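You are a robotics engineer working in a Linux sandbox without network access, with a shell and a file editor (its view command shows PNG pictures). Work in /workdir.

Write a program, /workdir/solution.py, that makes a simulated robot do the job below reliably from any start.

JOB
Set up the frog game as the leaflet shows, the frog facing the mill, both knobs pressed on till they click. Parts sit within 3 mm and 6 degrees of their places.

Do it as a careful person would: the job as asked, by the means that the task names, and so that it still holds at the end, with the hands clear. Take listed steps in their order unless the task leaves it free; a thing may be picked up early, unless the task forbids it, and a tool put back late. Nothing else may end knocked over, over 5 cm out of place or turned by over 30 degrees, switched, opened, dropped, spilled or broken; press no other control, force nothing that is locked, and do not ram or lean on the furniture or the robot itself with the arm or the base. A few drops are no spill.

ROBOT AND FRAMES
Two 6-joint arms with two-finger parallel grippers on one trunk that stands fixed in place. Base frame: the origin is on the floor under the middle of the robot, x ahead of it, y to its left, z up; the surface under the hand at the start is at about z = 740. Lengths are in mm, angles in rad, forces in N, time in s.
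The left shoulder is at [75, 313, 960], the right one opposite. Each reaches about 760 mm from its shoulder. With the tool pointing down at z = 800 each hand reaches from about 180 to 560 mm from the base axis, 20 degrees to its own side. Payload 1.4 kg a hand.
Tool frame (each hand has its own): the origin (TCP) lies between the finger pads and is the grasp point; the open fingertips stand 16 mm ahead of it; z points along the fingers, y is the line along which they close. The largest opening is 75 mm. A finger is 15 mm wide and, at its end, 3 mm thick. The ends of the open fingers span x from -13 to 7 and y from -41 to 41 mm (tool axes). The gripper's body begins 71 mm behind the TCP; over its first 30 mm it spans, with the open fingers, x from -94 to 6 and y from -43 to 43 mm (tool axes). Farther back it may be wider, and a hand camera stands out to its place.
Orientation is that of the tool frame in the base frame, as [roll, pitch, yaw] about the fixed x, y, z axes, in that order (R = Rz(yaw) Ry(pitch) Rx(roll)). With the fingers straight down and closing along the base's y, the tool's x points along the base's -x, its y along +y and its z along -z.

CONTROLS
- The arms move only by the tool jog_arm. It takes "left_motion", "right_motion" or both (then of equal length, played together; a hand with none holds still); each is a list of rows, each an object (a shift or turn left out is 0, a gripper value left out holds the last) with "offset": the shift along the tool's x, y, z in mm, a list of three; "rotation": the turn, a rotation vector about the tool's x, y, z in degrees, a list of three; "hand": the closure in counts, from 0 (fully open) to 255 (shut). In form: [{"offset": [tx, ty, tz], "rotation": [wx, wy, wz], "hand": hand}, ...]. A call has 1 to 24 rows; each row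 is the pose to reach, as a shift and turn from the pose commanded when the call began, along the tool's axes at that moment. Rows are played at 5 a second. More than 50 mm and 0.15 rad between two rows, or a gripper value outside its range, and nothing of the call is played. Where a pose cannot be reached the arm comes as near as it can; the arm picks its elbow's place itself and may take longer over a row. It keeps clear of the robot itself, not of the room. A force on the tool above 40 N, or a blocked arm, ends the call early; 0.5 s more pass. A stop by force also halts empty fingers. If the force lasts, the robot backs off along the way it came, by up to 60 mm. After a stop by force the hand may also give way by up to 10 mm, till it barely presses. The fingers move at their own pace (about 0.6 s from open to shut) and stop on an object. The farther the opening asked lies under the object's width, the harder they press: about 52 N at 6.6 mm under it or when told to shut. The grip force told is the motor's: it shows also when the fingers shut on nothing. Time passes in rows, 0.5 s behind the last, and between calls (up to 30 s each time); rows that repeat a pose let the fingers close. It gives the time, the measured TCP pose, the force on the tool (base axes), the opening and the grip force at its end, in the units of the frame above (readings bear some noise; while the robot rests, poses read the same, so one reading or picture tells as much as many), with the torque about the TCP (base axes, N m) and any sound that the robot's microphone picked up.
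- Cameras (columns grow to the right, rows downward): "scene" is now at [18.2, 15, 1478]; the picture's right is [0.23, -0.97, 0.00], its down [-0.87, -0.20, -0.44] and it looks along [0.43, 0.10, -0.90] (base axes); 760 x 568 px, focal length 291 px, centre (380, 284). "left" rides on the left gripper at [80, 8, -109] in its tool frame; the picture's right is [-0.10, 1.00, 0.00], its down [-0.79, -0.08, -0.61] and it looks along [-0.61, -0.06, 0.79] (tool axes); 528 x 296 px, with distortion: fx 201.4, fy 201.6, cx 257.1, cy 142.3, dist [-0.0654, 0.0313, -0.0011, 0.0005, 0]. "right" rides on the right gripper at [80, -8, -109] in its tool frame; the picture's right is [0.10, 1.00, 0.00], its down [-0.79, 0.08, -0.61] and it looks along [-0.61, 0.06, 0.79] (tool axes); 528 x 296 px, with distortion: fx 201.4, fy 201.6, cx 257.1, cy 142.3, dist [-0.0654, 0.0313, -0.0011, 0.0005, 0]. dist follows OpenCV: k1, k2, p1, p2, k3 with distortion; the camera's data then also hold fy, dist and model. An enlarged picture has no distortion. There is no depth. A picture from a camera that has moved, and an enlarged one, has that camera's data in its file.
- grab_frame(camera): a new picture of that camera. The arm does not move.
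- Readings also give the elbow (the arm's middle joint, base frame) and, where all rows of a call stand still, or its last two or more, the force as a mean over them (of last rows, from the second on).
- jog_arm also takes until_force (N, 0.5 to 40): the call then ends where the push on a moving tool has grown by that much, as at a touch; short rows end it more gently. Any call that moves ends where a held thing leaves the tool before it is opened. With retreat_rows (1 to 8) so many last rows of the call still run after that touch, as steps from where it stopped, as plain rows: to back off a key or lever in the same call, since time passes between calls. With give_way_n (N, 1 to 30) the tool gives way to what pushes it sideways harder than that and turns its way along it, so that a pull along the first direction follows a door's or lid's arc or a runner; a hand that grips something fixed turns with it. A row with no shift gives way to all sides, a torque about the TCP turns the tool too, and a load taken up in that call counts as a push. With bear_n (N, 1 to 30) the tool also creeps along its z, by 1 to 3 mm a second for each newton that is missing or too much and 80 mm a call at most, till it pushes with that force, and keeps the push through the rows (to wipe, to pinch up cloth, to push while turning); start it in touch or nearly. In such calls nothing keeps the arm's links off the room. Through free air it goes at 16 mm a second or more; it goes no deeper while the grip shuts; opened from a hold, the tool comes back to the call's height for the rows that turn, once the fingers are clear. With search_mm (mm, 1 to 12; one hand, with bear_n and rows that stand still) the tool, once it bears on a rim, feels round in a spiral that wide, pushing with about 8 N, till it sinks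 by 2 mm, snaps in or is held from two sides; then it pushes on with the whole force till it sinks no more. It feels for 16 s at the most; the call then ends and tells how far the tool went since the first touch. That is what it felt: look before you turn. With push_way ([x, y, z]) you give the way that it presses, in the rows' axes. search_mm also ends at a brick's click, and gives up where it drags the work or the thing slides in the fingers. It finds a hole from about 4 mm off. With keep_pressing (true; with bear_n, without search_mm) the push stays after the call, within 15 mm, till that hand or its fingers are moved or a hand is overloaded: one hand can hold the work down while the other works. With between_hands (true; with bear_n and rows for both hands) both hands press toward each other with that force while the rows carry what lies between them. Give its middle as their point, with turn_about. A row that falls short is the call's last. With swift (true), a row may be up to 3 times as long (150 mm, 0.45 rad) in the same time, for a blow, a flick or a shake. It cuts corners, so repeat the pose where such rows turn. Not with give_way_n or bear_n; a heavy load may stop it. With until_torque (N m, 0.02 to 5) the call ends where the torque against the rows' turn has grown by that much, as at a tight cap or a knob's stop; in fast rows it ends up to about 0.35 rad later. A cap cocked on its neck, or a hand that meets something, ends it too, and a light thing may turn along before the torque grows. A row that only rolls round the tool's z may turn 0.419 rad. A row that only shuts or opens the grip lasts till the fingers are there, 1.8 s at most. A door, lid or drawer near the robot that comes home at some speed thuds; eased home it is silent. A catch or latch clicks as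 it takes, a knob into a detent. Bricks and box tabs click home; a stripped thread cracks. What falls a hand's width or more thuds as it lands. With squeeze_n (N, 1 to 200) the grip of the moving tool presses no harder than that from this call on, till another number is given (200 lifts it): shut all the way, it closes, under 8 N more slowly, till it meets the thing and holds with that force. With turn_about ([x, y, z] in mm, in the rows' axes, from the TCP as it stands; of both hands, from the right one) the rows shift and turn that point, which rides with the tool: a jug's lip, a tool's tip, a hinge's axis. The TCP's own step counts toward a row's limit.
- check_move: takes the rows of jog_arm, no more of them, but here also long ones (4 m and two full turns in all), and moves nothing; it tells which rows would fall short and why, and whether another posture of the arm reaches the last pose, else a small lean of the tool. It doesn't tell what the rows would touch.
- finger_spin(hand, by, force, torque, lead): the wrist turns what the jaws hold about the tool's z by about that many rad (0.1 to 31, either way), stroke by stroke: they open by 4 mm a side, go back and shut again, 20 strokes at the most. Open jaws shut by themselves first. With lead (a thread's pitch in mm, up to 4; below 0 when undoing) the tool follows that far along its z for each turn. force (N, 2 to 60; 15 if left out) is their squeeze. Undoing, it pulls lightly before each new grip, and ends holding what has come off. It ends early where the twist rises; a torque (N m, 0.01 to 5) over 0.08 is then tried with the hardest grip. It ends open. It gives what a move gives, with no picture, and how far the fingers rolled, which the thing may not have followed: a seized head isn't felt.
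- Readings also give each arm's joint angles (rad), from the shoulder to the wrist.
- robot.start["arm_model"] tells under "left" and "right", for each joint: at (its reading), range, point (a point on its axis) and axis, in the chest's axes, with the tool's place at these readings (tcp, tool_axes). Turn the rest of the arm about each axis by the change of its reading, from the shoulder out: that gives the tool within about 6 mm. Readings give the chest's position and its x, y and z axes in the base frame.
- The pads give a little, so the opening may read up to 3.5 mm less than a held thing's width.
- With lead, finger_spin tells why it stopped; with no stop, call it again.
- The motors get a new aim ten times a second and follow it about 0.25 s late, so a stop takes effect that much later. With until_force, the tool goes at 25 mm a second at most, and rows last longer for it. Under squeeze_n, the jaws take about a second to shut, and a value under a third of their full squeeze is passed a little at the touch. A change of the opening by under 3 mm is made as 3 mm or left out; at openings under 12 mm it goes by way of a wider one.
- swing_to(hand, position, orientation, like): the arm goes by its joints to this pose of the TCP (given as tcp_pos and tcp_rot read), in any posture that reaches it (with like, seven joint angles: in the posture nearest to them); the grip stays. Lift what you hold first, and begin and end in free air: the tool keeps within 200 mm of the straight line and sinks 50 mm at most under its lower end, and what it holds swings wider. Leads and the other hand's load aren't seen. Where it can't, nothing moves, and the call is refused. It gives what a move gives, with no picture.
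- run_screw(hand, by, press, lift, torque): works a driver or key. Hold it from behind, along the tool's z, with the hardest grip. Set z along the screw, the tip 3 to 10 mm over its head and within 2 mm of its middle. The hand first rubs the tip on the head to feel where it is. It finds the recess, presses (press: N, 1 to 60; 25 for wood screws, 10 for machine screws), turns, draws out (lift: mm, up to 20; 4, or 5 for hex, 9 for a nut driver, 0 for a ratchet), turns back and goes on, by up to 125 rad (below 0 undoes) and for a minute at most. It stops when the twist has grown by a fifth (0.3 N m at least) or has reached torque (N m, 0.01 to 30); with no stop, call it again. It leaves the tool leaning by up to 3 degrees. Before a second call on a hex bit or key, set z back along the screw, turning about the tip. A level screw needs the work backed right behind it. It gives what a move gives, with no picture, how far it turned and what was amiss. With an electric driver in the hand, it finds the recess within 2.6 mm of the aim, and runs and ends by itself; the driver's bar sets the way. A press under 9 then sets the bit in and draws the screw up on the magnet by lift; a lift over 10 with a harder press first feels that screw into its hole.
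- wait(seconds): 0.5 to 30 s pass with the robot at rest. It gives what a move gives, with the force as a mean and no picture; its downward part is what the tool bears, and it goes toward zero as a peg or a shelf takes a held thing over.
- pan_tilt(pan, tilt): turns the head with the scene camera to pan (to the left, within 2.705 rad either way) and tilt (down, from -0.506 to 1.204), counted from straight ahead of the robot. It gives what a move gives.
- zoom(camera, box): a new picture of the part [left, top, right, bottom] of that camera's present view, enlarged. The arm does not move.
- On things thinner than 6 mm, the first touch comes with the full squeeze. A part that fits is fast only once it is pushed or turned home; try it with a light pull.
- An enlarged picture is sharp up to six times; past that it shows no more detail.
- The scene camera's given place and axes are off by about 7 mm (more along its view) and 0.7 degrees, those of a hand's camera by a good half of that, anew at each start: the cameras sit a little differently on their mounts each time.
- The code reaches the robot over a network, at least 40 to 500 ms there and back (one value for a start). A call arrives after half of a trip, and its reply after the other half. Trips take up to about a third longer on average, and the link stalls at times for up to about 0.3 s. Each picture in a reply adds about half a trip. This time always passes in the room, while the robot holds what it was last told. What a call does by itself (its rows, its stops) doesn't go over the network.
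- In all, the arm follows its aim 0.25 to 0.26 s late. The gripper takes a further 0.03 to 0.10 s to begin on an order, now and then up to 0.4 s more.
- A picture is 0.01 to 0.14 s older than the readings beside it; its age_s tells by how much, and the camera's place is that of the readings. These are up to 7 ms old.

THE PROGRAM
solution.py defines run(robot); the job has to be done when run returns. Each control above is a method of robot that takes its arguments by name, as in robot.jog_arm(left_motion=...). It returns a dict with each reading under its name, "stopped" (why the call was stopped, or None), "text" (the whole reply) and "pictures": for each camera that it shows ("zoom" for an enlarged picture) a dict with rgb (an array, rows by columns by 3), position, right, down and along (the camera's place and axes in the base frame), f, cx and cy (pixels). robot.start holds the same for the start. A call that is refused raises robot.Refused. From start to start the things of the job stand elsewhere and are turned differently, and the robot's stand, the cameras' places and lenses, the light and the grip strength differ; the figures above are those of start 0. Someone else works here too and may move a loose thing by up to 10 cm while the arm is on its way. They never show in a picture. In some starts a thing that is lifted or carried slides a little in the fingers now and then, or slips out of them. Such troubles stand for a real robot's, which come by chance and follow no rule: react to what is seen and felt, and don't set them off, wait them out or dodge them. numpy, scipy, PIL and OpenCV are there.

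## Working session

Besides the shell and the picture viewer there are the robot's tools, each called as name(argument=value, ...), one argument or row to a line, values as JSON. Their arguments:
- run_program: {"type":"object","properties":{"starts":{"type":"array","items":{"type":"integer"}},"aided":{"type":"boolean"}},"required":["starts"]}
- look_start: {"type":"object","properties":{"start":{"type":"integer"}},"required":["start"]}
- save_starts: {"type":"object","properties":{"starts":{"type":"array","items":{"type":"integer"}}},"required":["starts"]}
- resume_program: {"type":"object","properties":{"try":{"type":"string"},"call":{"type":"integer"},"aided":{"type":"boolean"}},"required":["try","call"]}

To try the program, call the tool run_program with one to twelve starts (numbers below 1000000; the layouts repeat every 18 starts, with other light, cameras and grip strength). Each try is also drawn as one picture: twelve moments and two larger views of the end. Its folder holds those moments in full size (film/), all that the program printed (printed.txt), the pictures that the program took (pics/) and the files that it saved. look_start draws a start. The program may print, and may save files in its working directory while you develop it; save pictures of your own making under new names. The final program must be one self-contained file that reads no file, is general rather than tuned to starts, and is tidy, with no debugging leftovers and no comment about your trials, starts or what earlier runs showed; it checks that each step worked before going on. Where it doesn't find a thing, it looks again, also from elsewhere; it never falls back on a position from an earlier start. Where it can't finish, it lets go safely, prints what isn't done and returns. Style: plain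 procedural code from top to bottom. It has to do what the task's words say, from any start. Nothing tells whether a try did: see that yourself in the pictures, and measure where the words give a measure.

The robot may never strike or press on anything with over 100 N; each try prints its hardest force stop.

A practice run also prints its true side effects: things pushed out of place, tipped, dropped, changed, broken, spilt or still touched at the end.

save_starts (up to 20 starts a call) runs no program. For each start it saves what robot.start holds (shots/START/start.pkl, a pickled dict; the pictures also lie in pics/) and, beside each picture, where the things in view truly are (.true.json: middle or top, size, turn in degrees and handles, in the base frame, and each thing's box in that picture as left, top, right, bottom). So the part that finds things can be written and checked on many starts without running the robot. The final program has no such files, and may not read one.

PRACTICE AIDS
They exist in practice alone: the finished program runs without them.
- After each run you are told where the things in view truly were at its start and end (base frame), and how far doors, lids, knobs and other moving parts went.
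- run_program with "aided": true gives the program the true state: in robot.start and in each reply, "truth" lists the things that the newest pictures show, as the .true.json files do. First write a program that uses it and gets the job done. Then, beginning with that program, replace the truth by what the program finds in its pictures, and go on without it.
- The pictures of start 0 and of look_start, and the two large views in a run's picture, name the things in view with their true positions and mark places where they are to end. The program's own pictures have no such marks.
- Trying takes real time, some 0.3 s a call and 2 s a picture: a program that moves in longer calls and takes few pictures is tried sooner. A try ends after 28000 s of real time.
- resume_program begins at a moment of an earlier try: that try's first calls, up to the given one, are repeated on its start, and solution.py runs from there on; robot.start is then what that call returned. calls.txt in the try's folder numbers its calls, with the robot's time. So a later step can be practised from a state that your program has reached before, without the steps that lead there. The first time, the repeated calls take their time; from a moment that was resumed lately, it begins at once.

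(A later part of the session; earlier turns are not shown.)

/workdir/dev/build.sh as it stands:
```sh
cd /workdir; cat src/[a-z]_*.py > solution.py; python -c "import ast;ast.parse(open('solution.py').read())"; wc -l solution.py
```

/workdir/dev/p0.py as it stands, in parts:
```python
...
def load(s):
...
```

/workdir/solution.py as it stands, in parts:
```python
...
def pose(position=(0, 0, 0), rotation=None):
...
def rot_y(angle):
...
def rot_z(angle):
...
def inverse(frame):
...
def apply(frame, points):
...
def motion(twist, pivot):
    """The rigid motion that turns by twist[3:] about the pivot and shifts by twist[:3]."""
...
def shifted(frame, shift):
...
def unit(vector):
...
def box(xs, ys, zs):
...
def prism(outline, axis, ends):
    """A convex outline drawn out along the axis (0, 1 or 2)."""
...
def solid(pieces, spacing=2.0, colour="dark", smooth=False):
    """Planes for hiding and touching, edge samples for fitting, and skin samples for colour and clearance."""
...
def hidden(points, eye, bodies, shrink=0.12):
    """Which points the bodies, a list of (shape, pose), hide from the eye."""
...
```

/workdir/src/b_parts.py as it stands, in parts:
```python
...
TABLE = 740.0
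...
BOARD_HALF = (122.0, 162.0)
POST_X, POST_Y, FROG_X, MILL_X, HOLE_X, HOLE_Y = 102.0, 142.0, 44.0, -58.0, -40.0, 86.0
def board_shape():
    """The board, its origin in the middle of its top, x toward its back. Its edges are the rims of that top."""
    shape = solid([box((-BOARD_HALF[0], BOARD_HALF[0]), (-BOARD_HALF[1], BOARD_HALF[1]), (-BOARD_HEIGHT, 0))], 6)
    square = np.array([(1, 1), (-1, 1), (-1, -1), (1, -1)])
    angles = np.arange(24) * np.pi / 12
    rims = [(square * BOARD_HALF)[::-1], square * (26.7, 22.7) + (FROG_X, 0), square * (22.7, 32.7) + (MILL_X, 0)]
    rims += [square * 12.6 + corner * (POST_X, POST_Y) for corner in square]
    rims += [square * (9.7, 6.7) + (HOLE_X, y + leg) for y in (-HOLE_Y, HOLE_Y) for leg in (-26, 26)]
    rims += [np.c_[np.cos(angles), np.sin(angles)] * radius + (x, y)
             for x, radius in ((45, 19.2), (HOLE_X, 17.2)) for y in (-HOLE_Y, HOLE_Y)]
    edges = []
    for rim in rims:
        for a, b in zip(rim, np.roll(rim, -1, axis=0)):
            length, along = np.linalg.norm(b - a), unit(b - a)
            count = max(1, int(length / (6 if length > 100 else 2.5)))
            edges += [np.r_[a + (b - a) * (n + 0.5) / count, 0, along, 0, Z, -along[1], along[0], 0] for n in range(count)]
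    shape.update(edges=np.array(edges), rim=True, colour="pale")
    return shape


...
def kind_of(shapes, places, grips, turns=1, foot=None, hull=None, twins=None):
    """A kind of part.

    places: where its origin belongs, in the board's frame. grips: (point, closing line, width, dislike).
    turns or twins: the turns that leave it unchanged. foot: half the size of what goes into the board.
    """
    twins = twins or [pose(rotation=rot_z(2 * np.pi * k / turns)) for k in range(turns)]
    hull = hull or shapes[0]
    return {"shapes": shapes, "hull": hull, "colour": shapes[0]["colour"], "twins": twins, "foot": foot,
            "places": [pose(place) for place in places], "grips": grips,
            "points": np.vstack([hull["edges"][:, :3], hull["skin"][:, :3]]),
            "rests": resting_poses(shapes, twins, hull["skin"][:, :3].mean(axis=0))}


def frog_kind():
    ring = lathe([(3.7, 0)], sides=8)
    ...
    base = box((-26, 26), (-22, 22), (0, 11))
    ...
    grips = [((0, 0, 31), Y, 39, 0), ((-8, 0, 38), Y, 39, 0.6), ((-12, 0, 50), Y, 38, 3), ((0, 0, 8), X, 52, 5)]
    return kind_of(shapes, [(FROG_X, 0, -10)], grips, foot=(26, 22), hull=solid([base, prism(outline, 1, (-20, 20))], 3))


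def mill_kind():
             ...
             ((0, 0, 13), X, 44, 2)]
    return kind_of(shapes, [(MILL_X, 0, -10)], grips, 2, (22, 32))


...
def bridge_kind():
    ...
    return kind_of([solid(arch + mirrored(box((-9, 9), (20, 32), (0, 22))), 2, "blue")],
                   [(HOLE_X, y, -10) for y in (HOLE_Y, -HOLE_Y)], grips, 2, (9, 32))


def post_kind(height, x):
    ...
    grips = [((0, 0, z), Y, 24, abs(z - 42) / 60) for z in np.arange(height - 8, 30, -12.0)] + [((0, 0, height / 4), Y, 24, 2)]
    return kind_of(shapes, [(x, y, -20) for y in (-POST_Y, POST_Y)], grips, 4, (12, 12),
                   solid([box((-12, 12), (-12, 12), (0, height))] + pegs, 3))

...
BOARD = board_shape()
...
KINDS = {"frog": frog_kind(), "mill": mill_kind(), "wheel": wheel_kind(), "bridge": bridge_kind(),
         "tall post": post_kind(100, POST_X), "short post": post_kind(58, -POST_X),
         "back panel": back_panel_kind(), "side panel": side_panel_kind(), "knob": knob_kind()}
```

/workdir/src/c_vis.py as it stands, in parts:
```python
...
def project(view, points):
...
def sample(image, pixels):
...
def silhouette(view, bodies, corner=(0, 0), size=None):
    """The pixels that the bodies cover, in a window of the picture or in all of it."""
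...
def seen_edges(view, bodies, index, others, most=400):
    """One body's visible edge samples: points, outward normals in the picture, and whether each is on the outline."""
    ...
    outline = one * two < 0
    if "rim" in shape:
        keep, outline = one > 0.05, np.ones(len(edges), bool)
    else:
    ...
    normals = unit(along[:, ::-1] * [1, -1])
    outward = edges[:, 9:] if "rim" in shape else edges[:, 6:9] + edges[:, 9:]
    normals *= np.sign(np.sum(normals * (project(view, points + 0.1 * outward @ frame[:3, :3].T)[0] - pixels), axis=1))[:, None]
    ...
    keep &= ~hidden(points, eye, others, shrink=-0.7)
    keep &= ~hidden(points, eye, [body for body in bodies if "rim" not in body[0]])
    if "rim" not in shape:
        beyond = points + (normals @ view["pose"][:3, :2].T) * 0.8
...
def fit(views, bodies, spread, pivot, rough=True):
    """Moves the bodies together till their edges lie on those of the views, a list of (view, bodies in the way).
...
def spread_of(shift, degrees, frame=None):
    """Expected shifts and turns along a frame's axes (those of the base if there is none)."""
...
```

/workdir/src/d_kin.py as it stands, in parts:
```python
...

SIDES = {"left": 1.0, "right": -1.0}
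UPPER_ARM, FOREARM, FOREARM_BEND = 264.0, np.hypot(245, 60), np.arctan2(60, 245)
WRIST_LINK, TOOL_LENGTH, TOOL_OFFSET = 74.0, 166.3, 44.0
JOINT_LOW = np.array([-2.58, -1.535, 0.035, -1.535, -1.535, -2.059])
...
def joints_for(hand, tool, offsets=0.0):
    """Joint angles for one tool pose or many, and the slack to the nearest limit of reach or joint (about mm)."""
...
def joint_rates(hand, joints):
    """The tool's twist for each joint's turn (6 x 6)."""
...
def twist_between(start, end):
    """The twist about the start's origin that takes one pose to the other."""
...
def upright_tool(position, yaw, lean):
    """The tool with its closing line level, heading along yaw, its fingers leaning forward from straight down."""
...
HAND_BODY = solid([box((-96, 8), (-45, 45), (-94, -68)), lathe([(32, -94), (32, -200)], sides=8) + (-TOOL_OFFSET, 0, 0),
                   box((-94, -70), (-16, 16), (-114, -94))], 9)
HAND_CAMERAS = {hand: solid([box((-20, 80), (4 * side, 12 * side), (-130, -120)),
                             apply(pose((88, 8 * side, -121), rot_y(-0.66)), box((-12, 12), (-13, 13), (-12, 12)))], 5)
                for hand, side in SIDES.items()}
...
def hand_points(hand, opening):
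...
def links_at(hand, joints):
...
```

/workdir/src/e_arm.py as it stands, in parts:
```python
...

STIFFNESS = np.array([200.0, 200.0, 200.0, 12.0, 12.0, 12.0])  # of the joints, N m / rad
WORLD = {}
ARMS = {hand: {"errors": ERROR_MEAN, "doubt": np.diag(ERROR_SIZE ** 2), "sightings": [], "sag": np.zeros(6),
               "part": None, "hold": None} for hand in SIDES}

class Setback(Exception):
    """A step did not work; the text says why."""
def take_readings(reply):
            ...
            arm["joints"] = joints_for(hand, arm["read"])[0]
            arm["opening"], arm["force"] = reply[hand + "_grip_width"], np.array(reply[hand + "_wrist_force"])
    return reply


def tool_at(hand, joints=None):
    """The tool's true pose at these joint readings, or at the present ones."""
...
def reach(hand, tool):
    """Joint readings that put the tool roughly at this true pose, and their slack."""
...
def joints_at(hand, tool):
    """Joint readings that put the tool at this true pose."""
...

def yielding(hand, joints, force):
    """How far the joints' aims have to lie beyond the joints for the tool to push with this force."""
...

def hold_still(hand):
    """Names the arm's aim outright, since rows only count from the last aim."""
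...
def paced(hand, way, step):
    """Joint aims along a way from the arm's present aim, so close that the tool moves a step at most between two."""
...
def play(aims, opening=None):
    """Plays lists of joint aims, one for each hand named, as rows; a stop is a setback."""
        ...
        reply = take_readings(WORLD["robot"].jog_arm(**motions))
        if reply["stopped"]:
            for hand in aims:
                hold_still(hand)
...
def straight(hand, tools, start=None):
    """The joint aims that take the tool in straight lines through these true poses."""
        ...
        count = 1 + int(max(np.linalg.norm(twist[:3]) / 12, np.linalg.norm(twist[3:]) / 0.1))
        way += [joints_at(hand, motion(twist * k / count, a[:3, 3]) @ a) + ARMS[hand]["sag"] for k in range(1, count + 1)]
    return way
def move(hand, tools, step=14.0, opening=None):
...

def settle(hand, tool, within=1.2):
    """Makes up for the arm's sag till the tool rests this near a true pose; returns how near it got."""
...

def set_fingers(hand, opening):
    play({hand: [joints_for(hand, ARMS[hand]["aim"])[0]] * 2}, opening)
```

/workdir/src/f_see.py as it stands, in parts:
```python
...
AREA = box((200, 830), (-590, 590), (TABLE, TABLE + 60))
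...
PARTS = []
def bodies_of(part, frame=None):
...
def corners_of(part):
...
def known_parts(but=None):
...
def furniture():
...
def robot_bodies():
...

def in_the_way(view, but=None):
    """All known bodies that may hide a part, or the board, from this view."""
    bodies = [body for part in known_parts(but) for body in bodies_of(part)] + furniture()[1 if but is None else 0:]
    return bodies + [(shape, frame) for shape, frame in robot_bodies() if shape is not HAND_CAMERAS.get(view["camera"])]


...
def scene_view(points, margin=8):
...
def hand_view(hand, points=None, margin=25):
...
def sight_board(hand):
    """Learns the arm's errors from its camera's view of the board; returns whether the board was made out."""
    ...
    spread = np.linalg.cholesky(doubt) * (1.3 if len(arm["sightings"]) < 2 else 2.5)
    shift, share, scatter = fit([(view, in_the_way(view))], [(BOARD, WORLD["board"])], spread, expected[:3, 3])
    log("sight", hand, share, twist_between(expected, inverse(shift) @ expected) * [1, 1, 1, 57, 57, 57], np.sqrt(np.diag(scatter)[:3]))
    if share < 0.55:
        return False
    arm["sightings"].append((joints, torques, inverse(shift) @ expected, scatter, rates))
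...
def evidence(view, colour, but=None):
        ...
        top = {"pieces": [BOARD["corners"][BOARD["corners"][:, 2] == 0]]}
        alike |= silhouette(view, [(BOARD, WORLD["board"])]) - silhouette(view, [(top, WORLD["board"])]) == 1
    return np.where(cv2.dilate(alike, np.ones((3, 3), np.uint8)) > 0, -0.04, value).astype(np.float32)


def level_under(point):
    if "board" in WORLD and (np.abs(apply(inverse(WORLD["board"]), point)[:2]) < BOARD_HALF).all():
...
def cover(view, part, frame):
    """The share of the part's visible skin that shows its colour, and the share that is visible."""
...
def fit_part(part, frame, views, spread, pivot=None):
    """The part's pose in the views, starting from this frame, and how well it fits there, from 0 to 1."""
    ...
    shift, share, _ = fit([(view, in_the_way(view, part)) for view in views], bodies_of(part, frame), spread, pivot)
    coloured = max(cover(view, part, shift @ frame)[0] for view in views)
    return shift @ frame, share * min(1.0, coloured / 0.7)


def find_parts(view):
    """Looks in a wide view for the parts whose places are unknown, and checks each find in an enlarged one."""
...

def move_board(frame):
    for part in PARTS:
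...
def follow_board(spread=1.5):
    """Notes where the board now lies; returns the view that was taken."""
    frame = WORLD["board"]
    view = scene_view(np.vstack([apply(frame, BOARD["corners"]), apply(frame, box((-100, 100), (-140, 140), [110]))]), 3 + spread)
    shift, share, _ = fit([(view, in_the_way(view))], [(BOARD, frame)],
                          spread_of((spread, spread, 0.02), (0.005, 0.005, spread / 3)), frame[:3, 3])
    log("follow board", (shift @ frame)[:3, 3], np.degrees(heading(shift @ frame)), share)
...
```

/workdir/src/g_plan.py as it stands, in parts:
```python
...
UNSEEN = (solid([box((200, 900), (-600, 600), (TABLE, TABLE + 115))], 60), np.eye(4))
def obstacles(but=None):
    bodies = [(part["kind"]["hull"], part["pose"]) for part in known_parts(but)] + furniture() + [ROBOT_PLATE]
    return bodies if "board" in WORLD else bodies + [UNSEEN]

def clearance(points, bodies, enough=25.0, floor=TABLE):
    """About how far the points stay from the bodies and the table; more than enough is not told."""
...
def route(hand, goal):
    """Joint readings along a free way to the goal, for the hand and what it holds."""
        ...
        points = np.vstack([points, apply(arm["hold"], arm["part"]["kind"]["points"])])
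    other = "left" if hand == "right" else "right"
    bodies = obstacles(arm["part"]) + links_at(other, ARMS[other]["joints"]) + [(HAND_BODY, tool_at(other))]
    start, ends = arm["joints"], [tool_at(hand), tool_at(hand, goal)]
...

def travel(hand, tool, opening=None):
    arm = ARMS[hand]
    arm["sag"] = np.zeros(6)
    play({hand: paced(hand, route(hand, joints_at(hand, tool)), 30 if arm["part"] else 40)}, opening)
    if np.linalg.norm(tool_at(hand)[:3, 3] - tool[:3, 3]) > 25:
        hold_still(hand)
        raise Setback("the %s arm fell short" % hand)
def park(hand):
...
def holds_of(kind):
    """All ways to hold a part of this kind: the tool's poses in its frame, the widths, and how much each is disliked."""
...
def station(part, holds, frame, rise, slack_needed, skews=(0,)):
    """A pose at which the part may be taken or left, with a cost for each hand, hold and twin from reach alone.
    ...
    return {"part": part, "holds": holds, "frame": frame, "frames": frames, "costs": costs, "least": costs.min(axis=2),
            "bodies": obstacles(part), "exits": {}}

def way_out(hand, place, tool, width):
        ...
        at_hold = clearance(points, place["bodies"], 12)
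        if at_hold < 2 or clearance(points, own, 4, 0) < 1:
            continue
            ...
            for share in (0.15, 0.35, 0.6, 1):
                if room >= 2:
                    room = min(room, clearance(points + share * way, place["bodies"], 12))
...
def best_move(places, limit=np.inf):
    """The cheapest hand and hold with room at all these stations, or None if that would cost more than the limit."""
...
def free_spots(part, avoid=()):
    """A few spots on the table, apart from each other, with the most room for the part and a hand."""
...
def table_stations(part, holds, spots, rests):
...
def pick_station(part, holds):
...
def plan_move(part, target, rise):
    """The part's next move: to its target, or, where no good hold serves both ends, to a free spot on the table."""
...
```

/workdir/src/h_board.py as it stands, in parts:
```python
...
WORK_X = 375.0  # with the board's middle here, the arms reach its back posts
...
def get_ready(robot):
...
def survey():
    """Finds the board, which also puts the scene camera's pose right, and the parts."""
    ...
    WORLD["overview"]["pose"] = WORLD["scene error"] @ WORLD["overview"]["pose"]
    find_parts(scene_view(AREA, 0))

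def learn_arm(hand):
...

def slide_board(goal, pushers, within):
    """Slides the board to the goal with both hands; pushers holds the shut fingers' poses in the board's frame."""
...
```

View /workdir/dev/m.png

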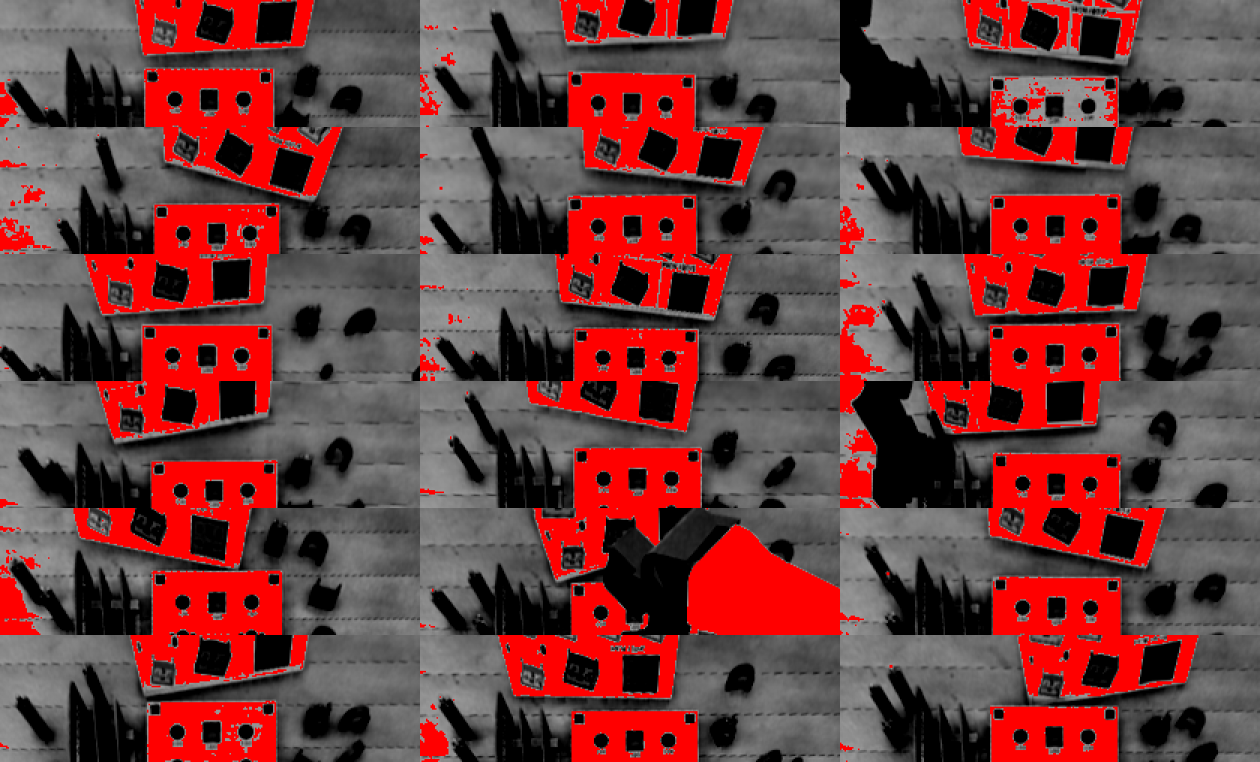

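```bash
cd /workdir; python - <<'E'
import re
def sub(path, old, new, count=1):
    s=open(path).read()
    assert s.count(old)>=1, (path, old)
    open(path,'w').write(s.replace(old,new) if count==0 else s.replace(old,new,count))
# parts
sub('src/b_parts.py','''    shape.update(edges=np.array(edges), rim=True, colour="pale")''','''    shape.update(edges=np.array(edges), colour="pale", holes={"pieces": [prism(rim, 2, [0]) for rim in rims[1:]]})''')
sub('src/b_parts.py','''foot: half the size of what goes into the board.''','''foot: half the size of all that goes into the board,
    and the size of one leg of it.''')
sub('src/b_parts.py','foot=(26, 22)','foot=((26, 22), (52, 44))')
sub('src/b_parts.py','grips, 2, (22, 32))','grips, 2, ((22, 32), (44, 64)))')
sub('src/b_parts.py','grips, 2, (9, 32))','grips, 2, ((9, 32), (18, 12)))')
sub('src/b_parts.py','grips, 4, (12, 12),','grips, 4, ((12, 12), (24, 24)),')
sub('src/c_vis.py','''    if "rim" in shape:
        keep, outline''','''    if shape is BOARD:
        keep, outline''')
sub('src/c_vis.py','''edges[:, 9:] if "rim" in shape else''','''edges[:, 9:] if shape is BOARD else''')
sub('src/c_vis.py','''    keep &= ~hidden(points, eye, [body for body in bodies if "rim" not in body[0]])
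    if "rim" not in shape:''','''    keep &= ~hidden(points, eye, bodies)
    if shape is not BOARD:''')
# arm
sub('src/e_arm.py','[200.0, 200.0, 200.0, 12.0, 12.0, 12.0]','[280.0, 290.0, 180.0, 11.5, 9.5, 11.0]')
sub('src/e_arm.py','''"part": None, "hold": None}''','''"part": None}''')
sub('src/e_arm.py','''            arm["opening"], arm["force"] = reply[hand + "_grip_width"], np.array(reply[hand + "_wrist_force"])
''','''            arm["opening"], arm["force"] = reply[hand + "_grip_width"], np.array(reply[hand + "_wrist_force"])
            if arm["part"]:
                arm["part"]["pose"] = tool_at(hand) @ arm["hold"]
''')
s=open('src/e_arm.py').read()
a=s.index('def yielding'); b=s.index('def hold_still')
s=s[:a]+'''def pushing(hand, tool, force=(0, 0, 0), point=None):
    """The joint aims with which the tool rests at a true pose while it pushes with a force at a point (or the TCP)."""
    joints, force = joints_at(hand, tool), np.asarray(force, float)
    wrench = np.r_[force, np.cross(np.zeros(3) if point is None else point - tool[:3, 3], force)]
    return joints + ARMS[hand]["sag"] + joint_rates(hand, joints).T @ wrench / 1000 / STIFFNESS


'''+s[b:]
s=s.replace('''joints_at(hand, motion(twist * k / count, a[:3, 3]) @ a) + ARMS[hand]["sag"] for''','''pushing(hand, motion(twist * k / count, a[:3, 3]) @ a) for''')
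a=s.index('def settle'); b=s.index('def set_fingers')
s=s[:a]+'''def settle(hand, tool, within=1.2, points=((0, 0, 0), (0, 0, -60)), tries=4):
    """Makes up for the arm's sag till these points of the tool rest that near to where a true pose has them."""
    arm, wanted = ARMS[hand], joints_at(hand, tool)
    for k in range(tries + 1):
        miss = np.linalg.norm(apply(tool_at(hand), points) - apply(tool, points), axis=1).max()
        if miss < within or k == tries:
            log("  settled", k, miss)
            return
        aim = joints_for(hand, arm["aim"])[0] + (0.9 if miss > 3 else 0.6) * (wanted - arm["joints"])
        arm["sag"] = np.clip(aim - wanted, -0.08, 0.08)
        play({hand: paced(hand, [wanted + arm["sag"]], 8)})


'''+s[b:]
s=s.replace('''        if reply["stopped"]:
            for hand in aims:''','''        WORLD["heard"] = WORLD.get("heard", "") + str(reply.get("sound") or "")
        DEV["text"] = reply["text"]
        if "click" in reply["text"] or "thud" in reply["text"]: log("HEARD", {k: v for k, v in reply.items() if not k.startswith(("left", "right", "chest", "text", "head", "truth", "pict"))}, reply["text"][-200:])
        if reply["stopped"]:
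            for hand in aims:''')
open('src/e_arm.py','w').write(s)
# seeing
sub('src/f_see.py','''def in_the_way(view, but=None):
    """All known bodies that may hide a part, or the board, from this view."""
    bodies = [body for part in known_parts(but) for body in bodies_of(part)] + furniture()[1 if but is None else 0:]
    return bodies + [(shape, frame) for shape, frame in robot_bodies() if shape is not HAND_CAMERAS.get(view["camera"])]
''','''def game_bodies():
    """The board and what has been set on it."""
    return [(BOARD, WORLD["board"])] + [body for part in PARTS if part["place"] is not None for body in bodies_of(part)]


def in_the_way(view, but=None):
    """All known bodies that may hide a part from this view; without a part, those that may hide the game."""
    bodies = [body for part in known_parts(but) if but is not None or part["place"] is None for body in bodies_of(part)]
    bodies += furniture()[1 if but is None else 0:]
    return bodies + [(shape, frame) for shape, frame in robot_bodies() if shape is not HAND_CAMERAS.get(view["camera"])]
''')
sub('src/f_see.py','''fit([(view, in_the_way(view))], [(BOARD, WORLD["board"])], spread, expected[:3, 3])''','''fit([(view, in_the_way(view))], game_bodies(), spread, expected[:3, 3])
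    keep_picture("sight", view, [(s, shift @ f) for s, f in game_bodies()], in_the_way(view))''')
sub('src/f_see.py','''    if share < 0.55:
        return False''','''    if share < 0.5:
        return False''')
sub('src/f_see.py','''silhouette(view, [(top, WORLD["board"])]) == 1
''','''silhouette(view, [(top, WORLD["board"])]) == 1
        alike |= silhouette(view, [(BOARD["holes"], WORLD["board"])])
    if "leaflet" in WORLD:
        alike |= silhouette(view, [({"pieces": [WORLD["leaflet"]["corners"] * (1, 1, 0)]}, pose(TABLE * Z))])
''')
sub('src/f_see.py','''def move_board(frame):''','''def find_leaflet():
    """Notes the room that the leaflet may take up: all above the large white patch behind the board."""
    view = WORLD["overview"]
    spots = box(WORLD["board"][0, 3] + np.arange(155, 355, 4), np.arange(-520, 520, 4), [TABLE]).reshape(50, -1, 3)
    level = sample(view["rgb"], project(view, spots)[0]).min(axis=2)
    white = (level > 1.17 * np.median(level)).astype(np.uint8)
    _, labels, blobs, _ = cv2.connectedComponentsWithStats(cv2.morphologyEx(white, cv2.MORPH_CLOSE, np.ones((3, 3), np.uint8)))
    if len(blobs) > 1 and blobs[1:, 4].max() > 500:
        outline = spots[labels == 1 + blobs[1:, 4].argmax()][:, :2]
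        WORLD["leaflet"] = solid([prism(outline[ConvexHull(outline).vertices], 2, (TABLE, TABLE + 330))], 60)
        log("leaflet", WORLD["leaflet"]["corners"].min(0), WORLD["leaflet"]["corners"].max(0))


def move_board(frame):''')
sub('src/f_see.py','''    view = scene_view(np.vstack([apply(frame, BOARD["corners"]), apply(frame, box((-100, 100), (-140, 140), [110]))]), 3 + spread)''','''    view = scene_view(np.vstack([apply(frame, BOARD["corners"]), apply(frame, box((-100, 100), (-140, 140), [110]))]), 3 + spread)
    others = in_the_way(view) + game_bodies()[1:]''')
sub('src/f_see.py','''    shift, share, _ = fit([(view, in_the_way(view))], [(BOARD, frame)],
                          spread_of((spread''','''    shift, share, _ = fit([(view, others)], [(BOARD, frame)],
                          spread_of((spread''')
sub('src/f_see.py','''    coloured = max(cover(view, part, shift @ frame)[0] for view in views)
''','''    coloured = max(cover(view, part, shift @ frame)[0] for view in views)
    for view in views: keep_picture(part["name"], view, bodies_of(part, shift @ frame), in_the_way(view, part))
''')
open('src/f_see.py','a').write('''

def look_over():
    """Brings all poses up to date; a part that is not where it was is looked for anew."""
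    follow_board()
    view = scene_view(AREA, 0)
    for part in known_parts():
        coloured, visible = cover(view, part, part["pose"])
        if visible > 0.3 and coloured < 0.55:
            log("lost", part["name"], coloured, visible)
            part.update(pose=None, place=None)
    find_parts(view)


def look_closer(part):
    """Refines a resting part's pose in an enlarged scene view; returns whether it is still there."""
    view = scene_view(corners_of(part))
    frame, share = fit_part(part, part["pose"], [view], spread_of((2.5, 2.5, 0.4), (0.4, 0.4, 4)))
    log("closer", part["name"], share, twist_between(part["pose"], frame) * [1, 1, 1, 57, 57, 57], cover(view, part, frame))
    if share > 0.45:
        part["pose"] = frame
    return share > 0.45 or cover(view, part, part["pose"])[1] < 0.4
''')
# planning
sub('src/g_plan.py','''    return bodies if "board" in WORLD else bodies + [UNSEEN]''','''    if "leaflet" in WORLD:
        bodies.append((WORLD["leaflet"], np.eye(4)))
    return bodies if "board" in WORLD else bodies + [UNSEEN]''')
sub('src/g_plan.py','''def travel(hand, tool, opening=None):
    arm = ARMS[hand]
    arm["sag"] = np.zeros(6)
    play({hand: paced(hand, route(hand, joints_at(hand, tool)), 30 if arm["part"] else 40)}, opening)''','''def travel(hand, tool, opening=None):
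    arm = ARMS[hand]
    if opening is not None and abs(opening - arm["opening"]) > 3:
        set_fingers(hand, opening)
    arm["sag"] = np.zeros(6)
    play({hand: paced(hand, route(hand, joints_at(hand, tool)), 30 if arm["part"] else 40)})''')
sub('src/g_plan.py','''    other = "left" if hand == "right" else "right"
    bodies = obstacles(arm["part"]) + links_at(other, ARMS[other]["joints"]) + [(HAND_BODY, tool_at(other))]''','''    bodies = obstacles(arm["part"]) + links_at(OTHER[hand], ARMS[OTHER[hand]]["joints"]) + [(HAND_BODY, tool_at(OTHER[hand]))]''')
sub('src/d_kin.py','''SIDES = {"left": 1.0, "right": -1.0}
''','''SIDES = {"left": 1.0, "right": -1.0}
OTHER = {"left": "right", "right": "left"}
''')
sub('src/g_plan.py','''"bodies": obstacles(part), "exits": {}}''','''"bodies": obstacles(part), "exits": {}, "room": 2.5}''')
sub('src/g_plan.py','''if at_hold < 2 or clearance''','''if at_hold < place["room"] or clearance''')
sub('src/g_plan.py','''if room >= 2:''','''if room >= place["room"]:''',0)
open('src/g_plan.py','a').write('''

def plan_aside(part, avoid):
    """A move of the part to a free spot on the table, clear of the bodies to avoid."""
    holds = holds_of(part["kind"])
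    start, best = pick_station(part, holds), None
    for stop in table_stations(part, holds, free_spots(part, avoid), [part["pose"] @ pose(-inverse(part["pose"])[:3, :3] @ (part["pose"][:3, 3] * (1, 1, 0) + TABLE * Z))]):
        best = best_move([start, stop], best["cost"] - 0.3 if best else np.inf) or best
    return best and dict(best, final=False)


def landing(hand, frames, rise):
    """The best way to leave the held part at one of these poses, as it now sits in the hand; None if there is none."""
    arm, best = ARMS[hand], None
    holds = {"tools": inverse(arm["hold"])[None], "widths": [arm["width"]], "dislikes": np.zeros(1)}
    for frame in frames:
        place = dict(station(arm["part"], holds, frame, rise, 4), room=0.5)
        place["costs"][list(SIDES).index(OTHER[hand])] = place["least"][list(SIDES).index(OTHER[hand])] = np.inf
        best = best_move([place], best["cost"] if best else np.inf) or best
    return best and best["ends"][0]
''')
sub('src/g_plan.py','''[part["pose"] @ pose(-inverse(part["pose"])[:3, :3] @ (part["pose"][:3, 3] * (1, 1, 0) + TABLE * Z))]''','''[rest]''')
sub('src/g_plan.py','''    start, best = pick_station(part, holds), None
''','''    start, best = pick_station(part, holds), None
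    rest = shifted(part["pose"], -np.r_[part["pose"][:2, 3], corners_of(part)[:, 2].min()])
''')
s=open('src/h_board.py').read()
a=s.index('def slide_board')
s=s[:a]+'''def slide_board(goal, grips, within):
    """Slides the board to the goal in strokes; grips holds the tools' poses in the board's frame.

    The wrists are soft, so each arm is told the force it has to bring, which grows while the board lags.
    """
    way = unit(goal[:3, 3] - WORLD["board"][:3, 3])
    forces = dict.fromkeys(SIDES, 3.0)
    for _ in range(20):
        before = WORLD["board"]
        twist = twist_between(before, goal)
        left = twist[:3] @ way
        if left < within:
            break
        stroke = min(40, 0.6 * left + 1)
        boards = [motion(twist * share, before[:3, 3]) @ before for share in np.linspace(0, stroke / left, 4)]
        aims = {hand: paced(hand, [pushing(hand, board @ grips[hand], forces[hand] * way) for board in boards], 6) for hand in SIDES}
        count = max(map(len, aims.values()))
        play({hand: [rows[(k + 1) * len(rows) // count - 1 if k else 0] for k in range(count)] for hand, rows in aims.items()})
        gone = np.mean([(tool_at(hand) - before @ grips[hand])[:3, 3] @ way for hand in SIDES])
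        move_board(shifted(before, gone * way))
        follow_board(3)
        for hand in SIDES:
            place = (WORLD["board"] @ grips[hand])[:3, 3]
            log("slide", hand, forces[hand], ARMS[hand]["force"], twist_between(WORLD["board"] @ grips[hand], tool_at(hand)) * [1, 1, 1, 57, 57, 57])
            if np.linalg.norm(tool_at(hand)[:3, 3] - place) > 16:
                raise Setback("the %s hand slipped off the board" % hand)
            forces[hand] += np.clip(0.2 * ((boards[-1] @ grips[hand])[:3, 3] - place) @ way, -3, 3)
    play({hand: paced(hand, [pushing(hand, WORLD["board"] @ grips[hand])], 6) for hand in SIDES})


def reach_for_board(grips, opening, back):
    """Brings both hands down to their grips on the board, this much short of them."""
    for hand in SIDES:
        travel(hand, shifted(WORLD["board"] @ grips[hand], back + 55 * Z), opening)
        sight_board(hand)
    follow_board()
    for hand in SIDES:
        tool = shifted(WORLD["board"] @ grips[hand], back)
        move(hand, [shifted(tool, 28 * Z)])
        settle(hand, shifted(tool, 28 * Z))
        move(hand, [shifted(tool, 16 * Z)], 8)
        settle(hand, shifted(tool, 16 * Z))
        move(hand, [tool], 6)


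def leave_board(back):
    tools = {hand: shifted(tool_at(hand), back) for hand in SIDES}
    play({hand: paced(hand, straight(hand, [tool, shifted(tool, 60 * Z)]), 10) for hand, tool in tools.items()})
    for hand in SIDES:
        park(hand)


def pull_board():
    """Draws the board toward the robot by the front walls of its two front post sockets."""
    grips = {hand: upright_tool((3.7 - BOARD_HALF[0], side * (POST_Y - 2), 0), -side * np.pi / 2, 0.3) @ pose((-2, 0, -5))
             for hand, side in SIDES.items()}
    reach_for_board(grips, 22, 0 * X)
    for hand in SIDES:
        set_fingers(hand, 0)
        log("pinch", ARMS[hand]["opening"])
    try:
        if not all(3 < arm["opening"] < 11 for arm in ARMS.values()):
            raise Setback("the fingers missed the board's wall")
        slide_board(shifted(WORLD["home"], (WORK_X - WORLD["home"][0, 3]) * X), grips, 5)
    finally:
        for hand in SIDES:
            set_fingers(hand, 22)
        leave_board(0 * X)


def push_board():
    """Pushes the board back to where it lay, with shut fingers on its front face."""
    grips = {hand: pose((-BOARD_HALF[0] - 2.5, side * 135, -22), rot_y(-0.38)) @ upright_tool((0, 0, 0), -side * np.pi / 2, 0.15)
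             @ pose((-2, 0, -16)) for hand, side in SIDES.items()}
    reach_for_board(grips, 0, -7 * X)
    try:
        slide_board(WORLD["home"], grips, 0.7)
    finally:
        leave_board(-10 * X)
'''
s=s.replace('''    find_parts(scene_view(AREA, 0))''','''    find_leaflet()
    find_parts(scene_view(AREA, 0))''')
open('src/h_board.py','w').write(s)
E
cat > src/i_handle.py <<'E'

# ---------------------------------------------------------------- taking parts and putting them down

def measure_hold(hand, scene_too=False):
    """Finds out from pictures how the part sits in the hand."""
    arm = ARMS[hand]
    part = arm["part"]
    if arm["opening"] < arm["width"] - min(9, 0.8 * arm["width"]):
        raise Setback("the %s is not in the hand" % part["name"])
    views = [hand_view(hand, corners_of(part))] + ([scene_view(corners_of(part))] if scene_too else [])
    tool = tool_at(hand)
    wobble = 3 if part["name"] in ("frog", "knob", "wheel") else 0.8
    for size in (1, 4):
        spread = spread_of((2 * size, 0.7, 2 * size), (wobble, 3 * size, wobble), tool)
        frame, share = fit_part(part, tool @ arm["hold"], views, spread, tool[:3, 3])
        log("hold", part["name"], share, arm["opening"], twist_between(arm["hold"], inverse(tool) @ frame) * [1, 1, 1, 57, 57, 57], truth_of(part, frame))
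        if share > 0.45:
            arm["hold"], part["pose"] = inverse(tool) @ frame, frame
            return
    raise Setback("the %s does not sit in the hand as it should" % part["name"])


def take(part, plan):
    hand, start = plan["hand"], plan["ends"][0]
    arm, grip = ARMS[hand], start["frame"] @ plan["hold"]
    travel(hand, shifted(grip, start["exit"]), start["opening"])
    seen, share = fit_part(part, part["pose"], [hand_view(hand, corners_of(part))], spread_of((2.5, 2.5, 1.2), (0.4, 0.4, 2.5)))
    log("approach", part["name"], share, twist_between(part["pose"], seen) * [1, 1, 1, 57, 57, 57])
    if share < 0.45:
        part["pose"] = None
        raise Setback("the %s is no longer where it was seen" % part["name"])
    grip = seen @ inverse(part["pose"]) @ grip
    arm["exit"] = start["exit"]
    move(hand, [shifted(grip, 0.4 * start["exit"])])
    settle(hand, shifted(grip, 0.4 * start["exit"]), 2)
    move(hand, [grip], 8)
    settle(hand, grip, 1.6)
    set_fingers(hand, 0)
    part["place"] = None
    arm.update(part=part, hold=inverse(plan["hold"]), width=plan["width"], exit=40 * Z)
    if abs(arm["opening"] - plan["width"] + 1) > 6:
        raise Setback("the fingers did not get the %s as planned" % part["name"])
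    move(hand, [shifted(grip, 12 * Z), shifted(grip, 40 * Z)], 8)
    measure_hold(hand)


def tool_for(hand, frame):
    return frame @ inverse(ARMS[hand]["hold"])


def bring(hand, frame, points, within=1.0):
    """Takes the held part straight to a pose and lets it rest there, with these points of it that near to their places."""
    move(hand, [tool_for(hand, frame)], 8)
    settle(hand, tool_for(hand, frame), within, apply(ARMS[hand]["hold"], points), 5)


def lead(hand, steps, point=(0, 0, 0), pace=3.0):
    """Leads the held part through pairs of a pose and the force with which a point of it is to push."""
    play({hand: paced(hand, [pushing(hand, tool_for(hand, frame), force, apply(frame, point)) for frame, force in steps], pace)})


def let_go(hand, end):
    """Eases the hand, opens it and takes it away from the part."""
    arm = ARMS[hand]
    tool = tool_at(hand)
    play({hand: paced(hand, [pushing(hand, tool)], 4)})
    arm.update(part=None, exit=end["exit"])
    set_fingers(hand, end["opening"])
    move(hand, [shifted(tool, 0.3 * end["exit"])], 7)
    move(hand, [shifted(tool, end["exit"])])
    arm["exit"] = None


def set_down(hand, end):
    part, frame = ARMS[hand]["part"], end["frame"]
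    travel(hand, tool_for(hand, shifted(frame, 30 * Z)))
    measure_hold(hand)
    bring(hand, shifted(frame, 5 * Z), part["kind"]["hull"]["corners"], 2)
    lead(hand, [(shifted(frame, -Z), -1.5 * Z)])
    let_go(hand, end)
    part["pose"] = frame


# ---------------------------------------------------------------- fitting parts into the game

def hover(hand, frame):
    """Carries the part to a pose near its place, and looks at both from there."""
    travel(hand, tool_for(hand, frame))
    settle(hand, tool_for(hand, frame), 2.5)
    look_again(hand)


def look_again(hand):
    sight_board(hand)
    measure_hold(hand, True)


def miss_of(hand, frame, point):
    """Where a point of the held part is, counted from where this pose of the part has it."""
    return apply(ARMS[hand]["part"]["pose"], point) - apply(frame, point)


def tilted(rim, foot, corner, share, back=0.0, depth=0.0, twist=0.0):
    """A part's pose over its socket with one corner of its foot lowest, that far back from the socket's corner and that deep."""
    slopes = share * (0.05 + 1.4 / np.array(foot[1])) * corner
    return rim @ pose(np.r_[-back * corner, -depth]) @ motion((0, 0, 0, -slopes[1], slopes[0], twist), np.r_[corner * foot[0], 0])


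def best_corners(hand, rim):
    """The foot's corners, the one first at which the arm has the most room to tilt the part."""
    arm = ARMS[hand]
    points, bodies, options = hand_points(hand, arm["opening"]), obstacles(arm["part"]), []
    for corner in np.array([(1, 1), (-1, -1), (1, -1), (-1, 1)]):
        tools = [tool_for(hand, tilted(rim, arm["part"]["kind"]["foot"], corner, 1, 3, depth)) for depth in (5, -14)]
        options.append((min(clearance(apply(tools[0], points), bodies, 10), reach(hand, np.array(tools))[1].min() / 3), corner))
    options.sort(key=lambda option: -option[0])
    log("corners", options)
    return [corner for room, corner in options if room > min(3, options[0][0] - 0.1)]


def into_socket(hand, target):
    """Dips one corner of the foot into the socket, slides it against both walls there, and rights the part as it sinks."""
    foot = ARMS[hand]["part"]["kind"]["foot"]
    depth = WORLD["board"][2, 3] - target[2, 3]
    rim = shifted(target, depth * Z)
    corners = best_corners(hand, rim)
    dip = min((0.05 + 1.4 / size) * (size - 2.5) for size in foot[1])
    hover(hand, tilted(rim, foot, corners[0], 1, 3, -14))
    for corner in (corners * 4)[:4]:
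        point, walls = np.r_[corner * foot[0], 0], rim[:3, :2] * corner
        bring(hand, tilted(rim, foot, corner, 1, 3, -3), [point, -point])
        log("dip", corner, miss_of(hand, rim, point))
        lead(hand, [(tilted(rim, foot, corner, 1, 3, dip), force) for force in (0 * Z, -1.5 * Z)])
        log("dipped", miss_of(hand, rim, point))
        for share, sunk, twists in ((1, 1, (0, 0, 0, 0)), (0.5, 3, (0.03, -0.03, -0.03, 0.03))):
            pushes = (2.2, 0.4), (0.6, 2.2), (2.2, 0.6), (1, 1)
            lead(hand, [(tilted(rim, foot, corner, share, 0, dip + sunk, twist), walls @ push - 2 * Z) for twist, push in zip(twists, pushes)], point)
            log("slid", miss_of(hand, rim, point), np.degrees(twist_between(rim, ARMS[hand]["part"]["pose"])[3:]))
        for force, twists in ((4, (0,)), (7, (0.035, -0.035, 0))):
            if miss_of(hand, rim, point)[2] < -2:
                level = tilted(rim, foot, corner, 0, 0, min(depth, dip + 5))
                lead(hand, [(level, -3 * Z)] + [(target @ pose(rotation=rot_z(twist)), -force * Z) for twist in twists] + [(target, -1.5 * Z)])
                log("pushed", miss_of(hand, target, (0, 0, 0)), np.degrees(twist_between(rim, ARMS[hand]["part"]["pose"])[3:]))
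                if miss_of(hand, target, (0, 0, 0))[2] < 2.5:
                    return
        lead(hand, [(ARMS[hand]["part"]["pose"], 0 * Z), (shifted(rim, 8 * Z), 0 * Z)], pace=5)
        look_again(hand)
    raise Setback("the %s does not go into its socket" % ARMS[hand]["part"]["name"])


def enter(hand, above, below, point, nudges):
    """Lowers the held part lightly from one pose to another till a point of it gets there, if need be a little aside."""
    for nudge in nudges:
        bring(hand, shifted(above, nudge), [point], 0.9)
        log("above", nudge, miss_of(hand, above, point))
        lead(hand, [(shifted(below, nudge), -0.5 * Z)], point, 2.0)
        log("below", miss_of(hand, below, point))
        measure_hold(hand, True)
        log("below", miss_of(hand, below, point))
        if miss_of(hand, below, point)[2] < 0.45 * (apply(above, point) - apply(below, point))[2]:
            return
        lead(hand, [(shifted(above, nudge), 0 * Z)])
        look_again(hand)
    raise Setback("the %s does not go in" % ARMS[hand]["part"]["name"])


def rest_on(hand, target, force):
    """Lowers the held part to its place and checks that it got there."""
    shares = np.linspace(1, 0, 6)[1:]
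    twist = twist_between(target, ARMS[hand]["part"]["pose"])
    lead(hand, [(motion(twist * share, target[:3, 3]) @ target, -0.5 * Z) for share in shares] + [(target, -force * Z), (target, -Z)], pace=5)
    measure_hold(hand, True)
    log("rests", miss_of(hand, target, (0, 0, 0)), np.degrees(twist_between(target, ARMS[hand]["part"]["pose"])[3:]))
    if miss_of(hand, target, (0, 0, 0))[2] > 2.8:
        raise Setback("the %s does not go all the way down" % ARMS[hand]["part"]["name"])


def into_forks(hand, target):
    hover(hand, shifted(target, 26 * Z))
    across = WORLD["board"][:3, 1]
    enter(hand, shifted(target, 16 * Z), shifted(target, 2 * Z), (0, 0, 0), [0 * across, 1.5 * across, -1.5 * across])
    rest_on(hand, target, 1.5)


def into_grooves(hand, target):
    """Sets a panel's ends into their posts' grooves, one after the other, and lets it down."""
    back = ARMS[hand]["part"]["name"] == "back panel"
    end = 135 * Y * np.sign(tool_for(hand, np.eye(4))[1, 0]) * -1 if back else 95 * X
    along = target[:3, :3] @ unit(end)
    across, tops = np.cross(Z, along), (80, 80 if back else 38)

    def held(first, second, shift):
        slope = (second - first) / (2 * np.linalg.norm(end))
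        return motion(np.r_[first * Z + shift * along, slope * across], apply(target, end)) @ target

    high = max(tops[0] + 3, tops[1] + 17)
    hover(hand, held(tops[0] + 15, high + 12, -2))
    enter(hand, held(tops[0] + 3, high, -2), held(tops[0] - 6, high - 9, -2), end,
          [0 * across, 0 * across, 1.5 * across, -1.5 * across, -1.5 * along])
    low = min(tops[0] - 8, tops[1] + 3)
    move(hand, [tool_for(hand, held(low + 2, tops[1] + 5, 0))], 5)
    look_again(hand)
    enter(hand, held(low, tops[1] + 3, 0.8), held(low - 5, tops[1] - 6, 0.8), -end,
          [0 * along, 1.2 * along, along + 1.5 * across, along - 1.5 * across, 2.5 * along])
    rest_on(hand, target, 3)


def onto_peg(hand, target):
    hover(hand, shifted(target, 20 * Z))
    bring(hand, shifted(target, 12 * Z), [(0, 0, 0)], 0.7)
    log("above", miss_of(hand, target, (0, 0, 0)))
    WORLD["heard"] = ""
    for height, force in ((7, 0), (4, 0.5), (2, 2), (0, 5), (0, 10), (0, 15), (0, 20), (0, 26), (0, 2)):
        lead(hand, [(shifted(target, height * Z), -force * Z)], pace=2.5)
        log("press", height, force, miss_of(hand, target, (0, 0, 0)), np.degrees(twist_between(target, ARMS[hand]["part"]["pose"])[3:]), ARMS[hand]["force"])
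    measure_hold(hand, True)


FITTINGS = {"wheel": (into_forks, 35), "back panel": (into_grooves, 105), "side panel": (into_grooves, 100), "knob": (onto_peg, 25)}


def work_on(name, place):
    """One move toward filling a place of the game: a part goes into it, or is set down where it can be taken better."""
    fitting, rise = FITTINGS.get(name, (into_socket, 35))
    parts = [part for part in known_parts() if part["name"] == name and part["place"] is None]
    if not parts:
        raise Setback("no %s is to be seen" % name)
    part = min(parts, key=lambda part: (not part.get("turned"), np.linalg.norm(part["pose"][:3, 3] - (WORLD["board"] @ place)[:3, 3])))
    if not look_closer(part):
        part["pose"] = None
        raise Setback("the %s is no longer where it was seen" % name)
    plan = plan_move(part, WORLD["board"] @ place, rise)
    if not plan:
        raise Setback("there is no way to take the %s to its place" % name)
    hand = plan["hand"]
    log("PLAN", name, hand, plan["cost"], plan["final"], plan["width"], plan["hold"][:3, 3], plan["hold"][:3, 2] * 10, [e["opening"] for e in plan["ends"]])
    take(part, plan)
    end = landing(hand, [plan["ends"][1]["frame"]], rise if plan["final"] else 30)
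    if not end:
        raise Setback("the %s sits askew in the hand" % name)
    if plan["final"]:
        fitting(hand, end["frame"])
        let_go(hand, end)
        part.update(pose=end["frame"], place=place)
    else:
        set_down(hand, end)
        part["turned"] = True
    park(hand)


def clear_path():
    """Sets aside the parts that lie where the board is to slide."""
    length = WORLD["board"][0, 3] - WORK_X
    swept = (solid([box((-BOARD_HALF[0] - length - 25, BOARD_HALF[0]), (-BOARD_HALF[1] - 5, BOARD_HALF[1] + 5), (-40, 40))], 60), WORLD["board"])
    for part in known_parts():
        if part["place"] is None and clearance(apply(part["pose"], part["kind"]["points"]), [swept], 25, 0) < 10:
            plan = plan_aside(part, [swept])
            if not plan:
                raise Setback("the %s is in the board's way and cannot be moved" % part["name"])
            log("ASIDE", part["name"], plan["ends"][1]["frame"][:3, 3])
            take(part, plan)
            set_down(plan["hand"], plan["ends"][1])
            park(plan["hand"])
E
cat > src/y_dev.py <<'E'

import os, pickle, time, traceback
DEV = {"file": None, "t0": time.time(), "calls": 0, "truth": [], "pictures": 0, "time": 0}


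def log(*items):
    def show(item):
        if isinstance(item, np.ndarray):
            return np.array2string(item, precision=1, suppress_small=True, max_line_width=250)
        if isinstance(item, (list, tuple)):
            return "(" + " ".join(map(show, item)) + ")"
        return "%.2f" % item if isinstance(item, (float, np.floating)) else str(item)
    print("%d" % DEV["calls"], *map(show, items), file=DEV["file"], flush=True)


def keep_picture(name, view, bodies, others):
    if DEV["file"] is None:
        return
    im = np.ascontiguousarray((np.clip(view["rgb"], 0, 1) ** 0.8 * 255).astype(np.uint8)[..., ::-1])
    for k in range(len(bodies)):
        points = seen_edges(view, bodies, k, others, 500)[0]
        for u in project(view, points)[0]:
            cv2.circle(im, (int(u[0] * 16), int(u[1] * 16)), 8, (255, 255, 0), -1, cv2.LINE_AA, 4)
    cv2.imwrite("fit_%03d_%s_%s.jpg" % (DEV["calls"], view["camera"], name.replace(" ", "")), im)


def truth_of(part, frame):
    names = {"frog": "cast frog", "mill": "mill frame", "wheel": "paddle wheel", "knob": "post knob"}
    middle = apply(frame, part["kind"]["hull"]["middle"])
    things = [t for t in DEV["truth"] if t["name"] == names.get(part["name"], part["name"])]
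    boards = [t for t in DEV["truth"] if t["name"] == "game board"]
    if not things:
        return ""
    thing = min(things, key=lambda t: np.linalg.norm(middle - t["centre"]))
    offset = WORLD["board"][:3, 3] - 17 * Z - boards[0]["centre"] if boards else DEV.get("offset", 0)
    DEV["offset"] = offset
    return ["truth", middle - offset - thing["centre"]]


class Counted:
    def __init__(self, robot):
        self.robot, self.Refused, self.start = robot, robot.Refused, robot.start

    def __getattr__(self, name):
        def call(**arguments):
            DEV["calls"] += 1
            reply = getattr(self.robot, name)(**arguments)
            DEV["truth"] = reply.get("truth") or DEV["truth"]
            DEV["time"] = reply.get("time", DEV["time"])
            return reply
        return call


def checkpoint():
    state = {"calls": DEV["calls"], "world": {k: v for k, v in WORLD.items() if k != "robot"}, "arms": ARMS,
             "parts": [{k: v for k, v in part.items() if k != "kind"} for part in PARTS]}
    state["world"]["overview"] = dict(WORLD["overview"], rgb=None, maps={})
    pickle.dump(state, open("state_%d.pkl" % DEV["calls"], "wb"))
    log("CHECKPOINT", DEV["time"], time.time() - DEV["t0"], time.process_time())


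def restore(robot):
    if robot.start.get("time", 0) < 1 and "left_tcp_pos" in robot.start:
        return False
    state = pickle.load(open(open("/workdir/dev/resume.txt").read().strip(), "rb"))
    DEV["calls"] = state["calls"]
    WORLD.update(state["world"], robot=robot)
    ARMS.update(state["arms"])
    PARTS[:] = [dict(part, kind=KINDS[part["name"]]) for part in state["parts"]]
    for part in PARTS:
        if part["place"] is not None:
            part["place"] = next(p for p in part["kind"]["places"] if np.allclose(p, part["place"]))
    return True
E
cat > src/z_run.py <<'E'


# ---------------------------------------------------------------- the job

def open_places():
    return [(name, place) for name, kind in KINDS.items() for place in kind["places"] if not any(part["place"] is place for part in PARTS)]


def recover():
    """After a setback: puts down what a hand holds, and takes both hands out of the way."""
    for hand, arm in ARMS.items():
        if arm["part"]:
            raise Setback("holding")
        if arm.get("exit") is not None:
            move(hand, [shifted(tool_at(hand), arm["exit"])], 8)
            arm["exit"] = None
        park(hand)


def run(robot):
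    DEV["file"] = open("log.txt", "w")
    robot = Counted(robot)
    try:
        if not restore(robot):
            get_ready(robot)
            survey()
            for hand in SIDES:
                learn_arm(hand)
                park(hand)
            checkpoint()
        setbacks = 0
        while open_places() and setbacks < 3:
            try:
                look_over()
                if WORLD["board"][0, 3] > WORK_X + 25:
                    clear_path()
                    pull_board()
                else:
                    work_on(*open_places()[0])
            except Setback as setback:
                log("SETBACK", setback)
                setbacks += 1
                recover()
            checkpoint()
        look_over()
        push_board()
        look_over()
    except Exception:
        log(traceback.format_exc()[-700:])
E
sh dev/build.sh; python -m pyflakes solution.py 2>&1 | head; python - <<'E'
import pickle
s=pickle.load(open('/workdir/shots/0/start.pkl','rb')); print(list(s.keys()))
E
head -5 runs/010_start1/calls.txt | cut -c1-200
```

```text
1858 solution.py
python3.13: No module named pyflakes
['stopped', 'text', 'time', 'left_tcp_pos', 'left_tcp_rot', 'left_wrist_force', 'left_ft_torque', 'left_grip_width', 'left_grasp_force', 'left_joint angles', 'left_elbow', 'right_tcp_pos', 'right_tcp_rot', 'right_wrist_force', 'right_ft_torque', 'right_grip_width', 'right_grasp_force', 'right_joint angles', 'right_elbow', 'chest position', 'chest axes', 'head pan, tilt', 'pictures', 'arm_model']
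1 0.8 s swing_to
2 1.6 s swing_to
3 2.9 s jog_arm
4 4.2 s jog_arm
5 5.3 s pan_tilt
```

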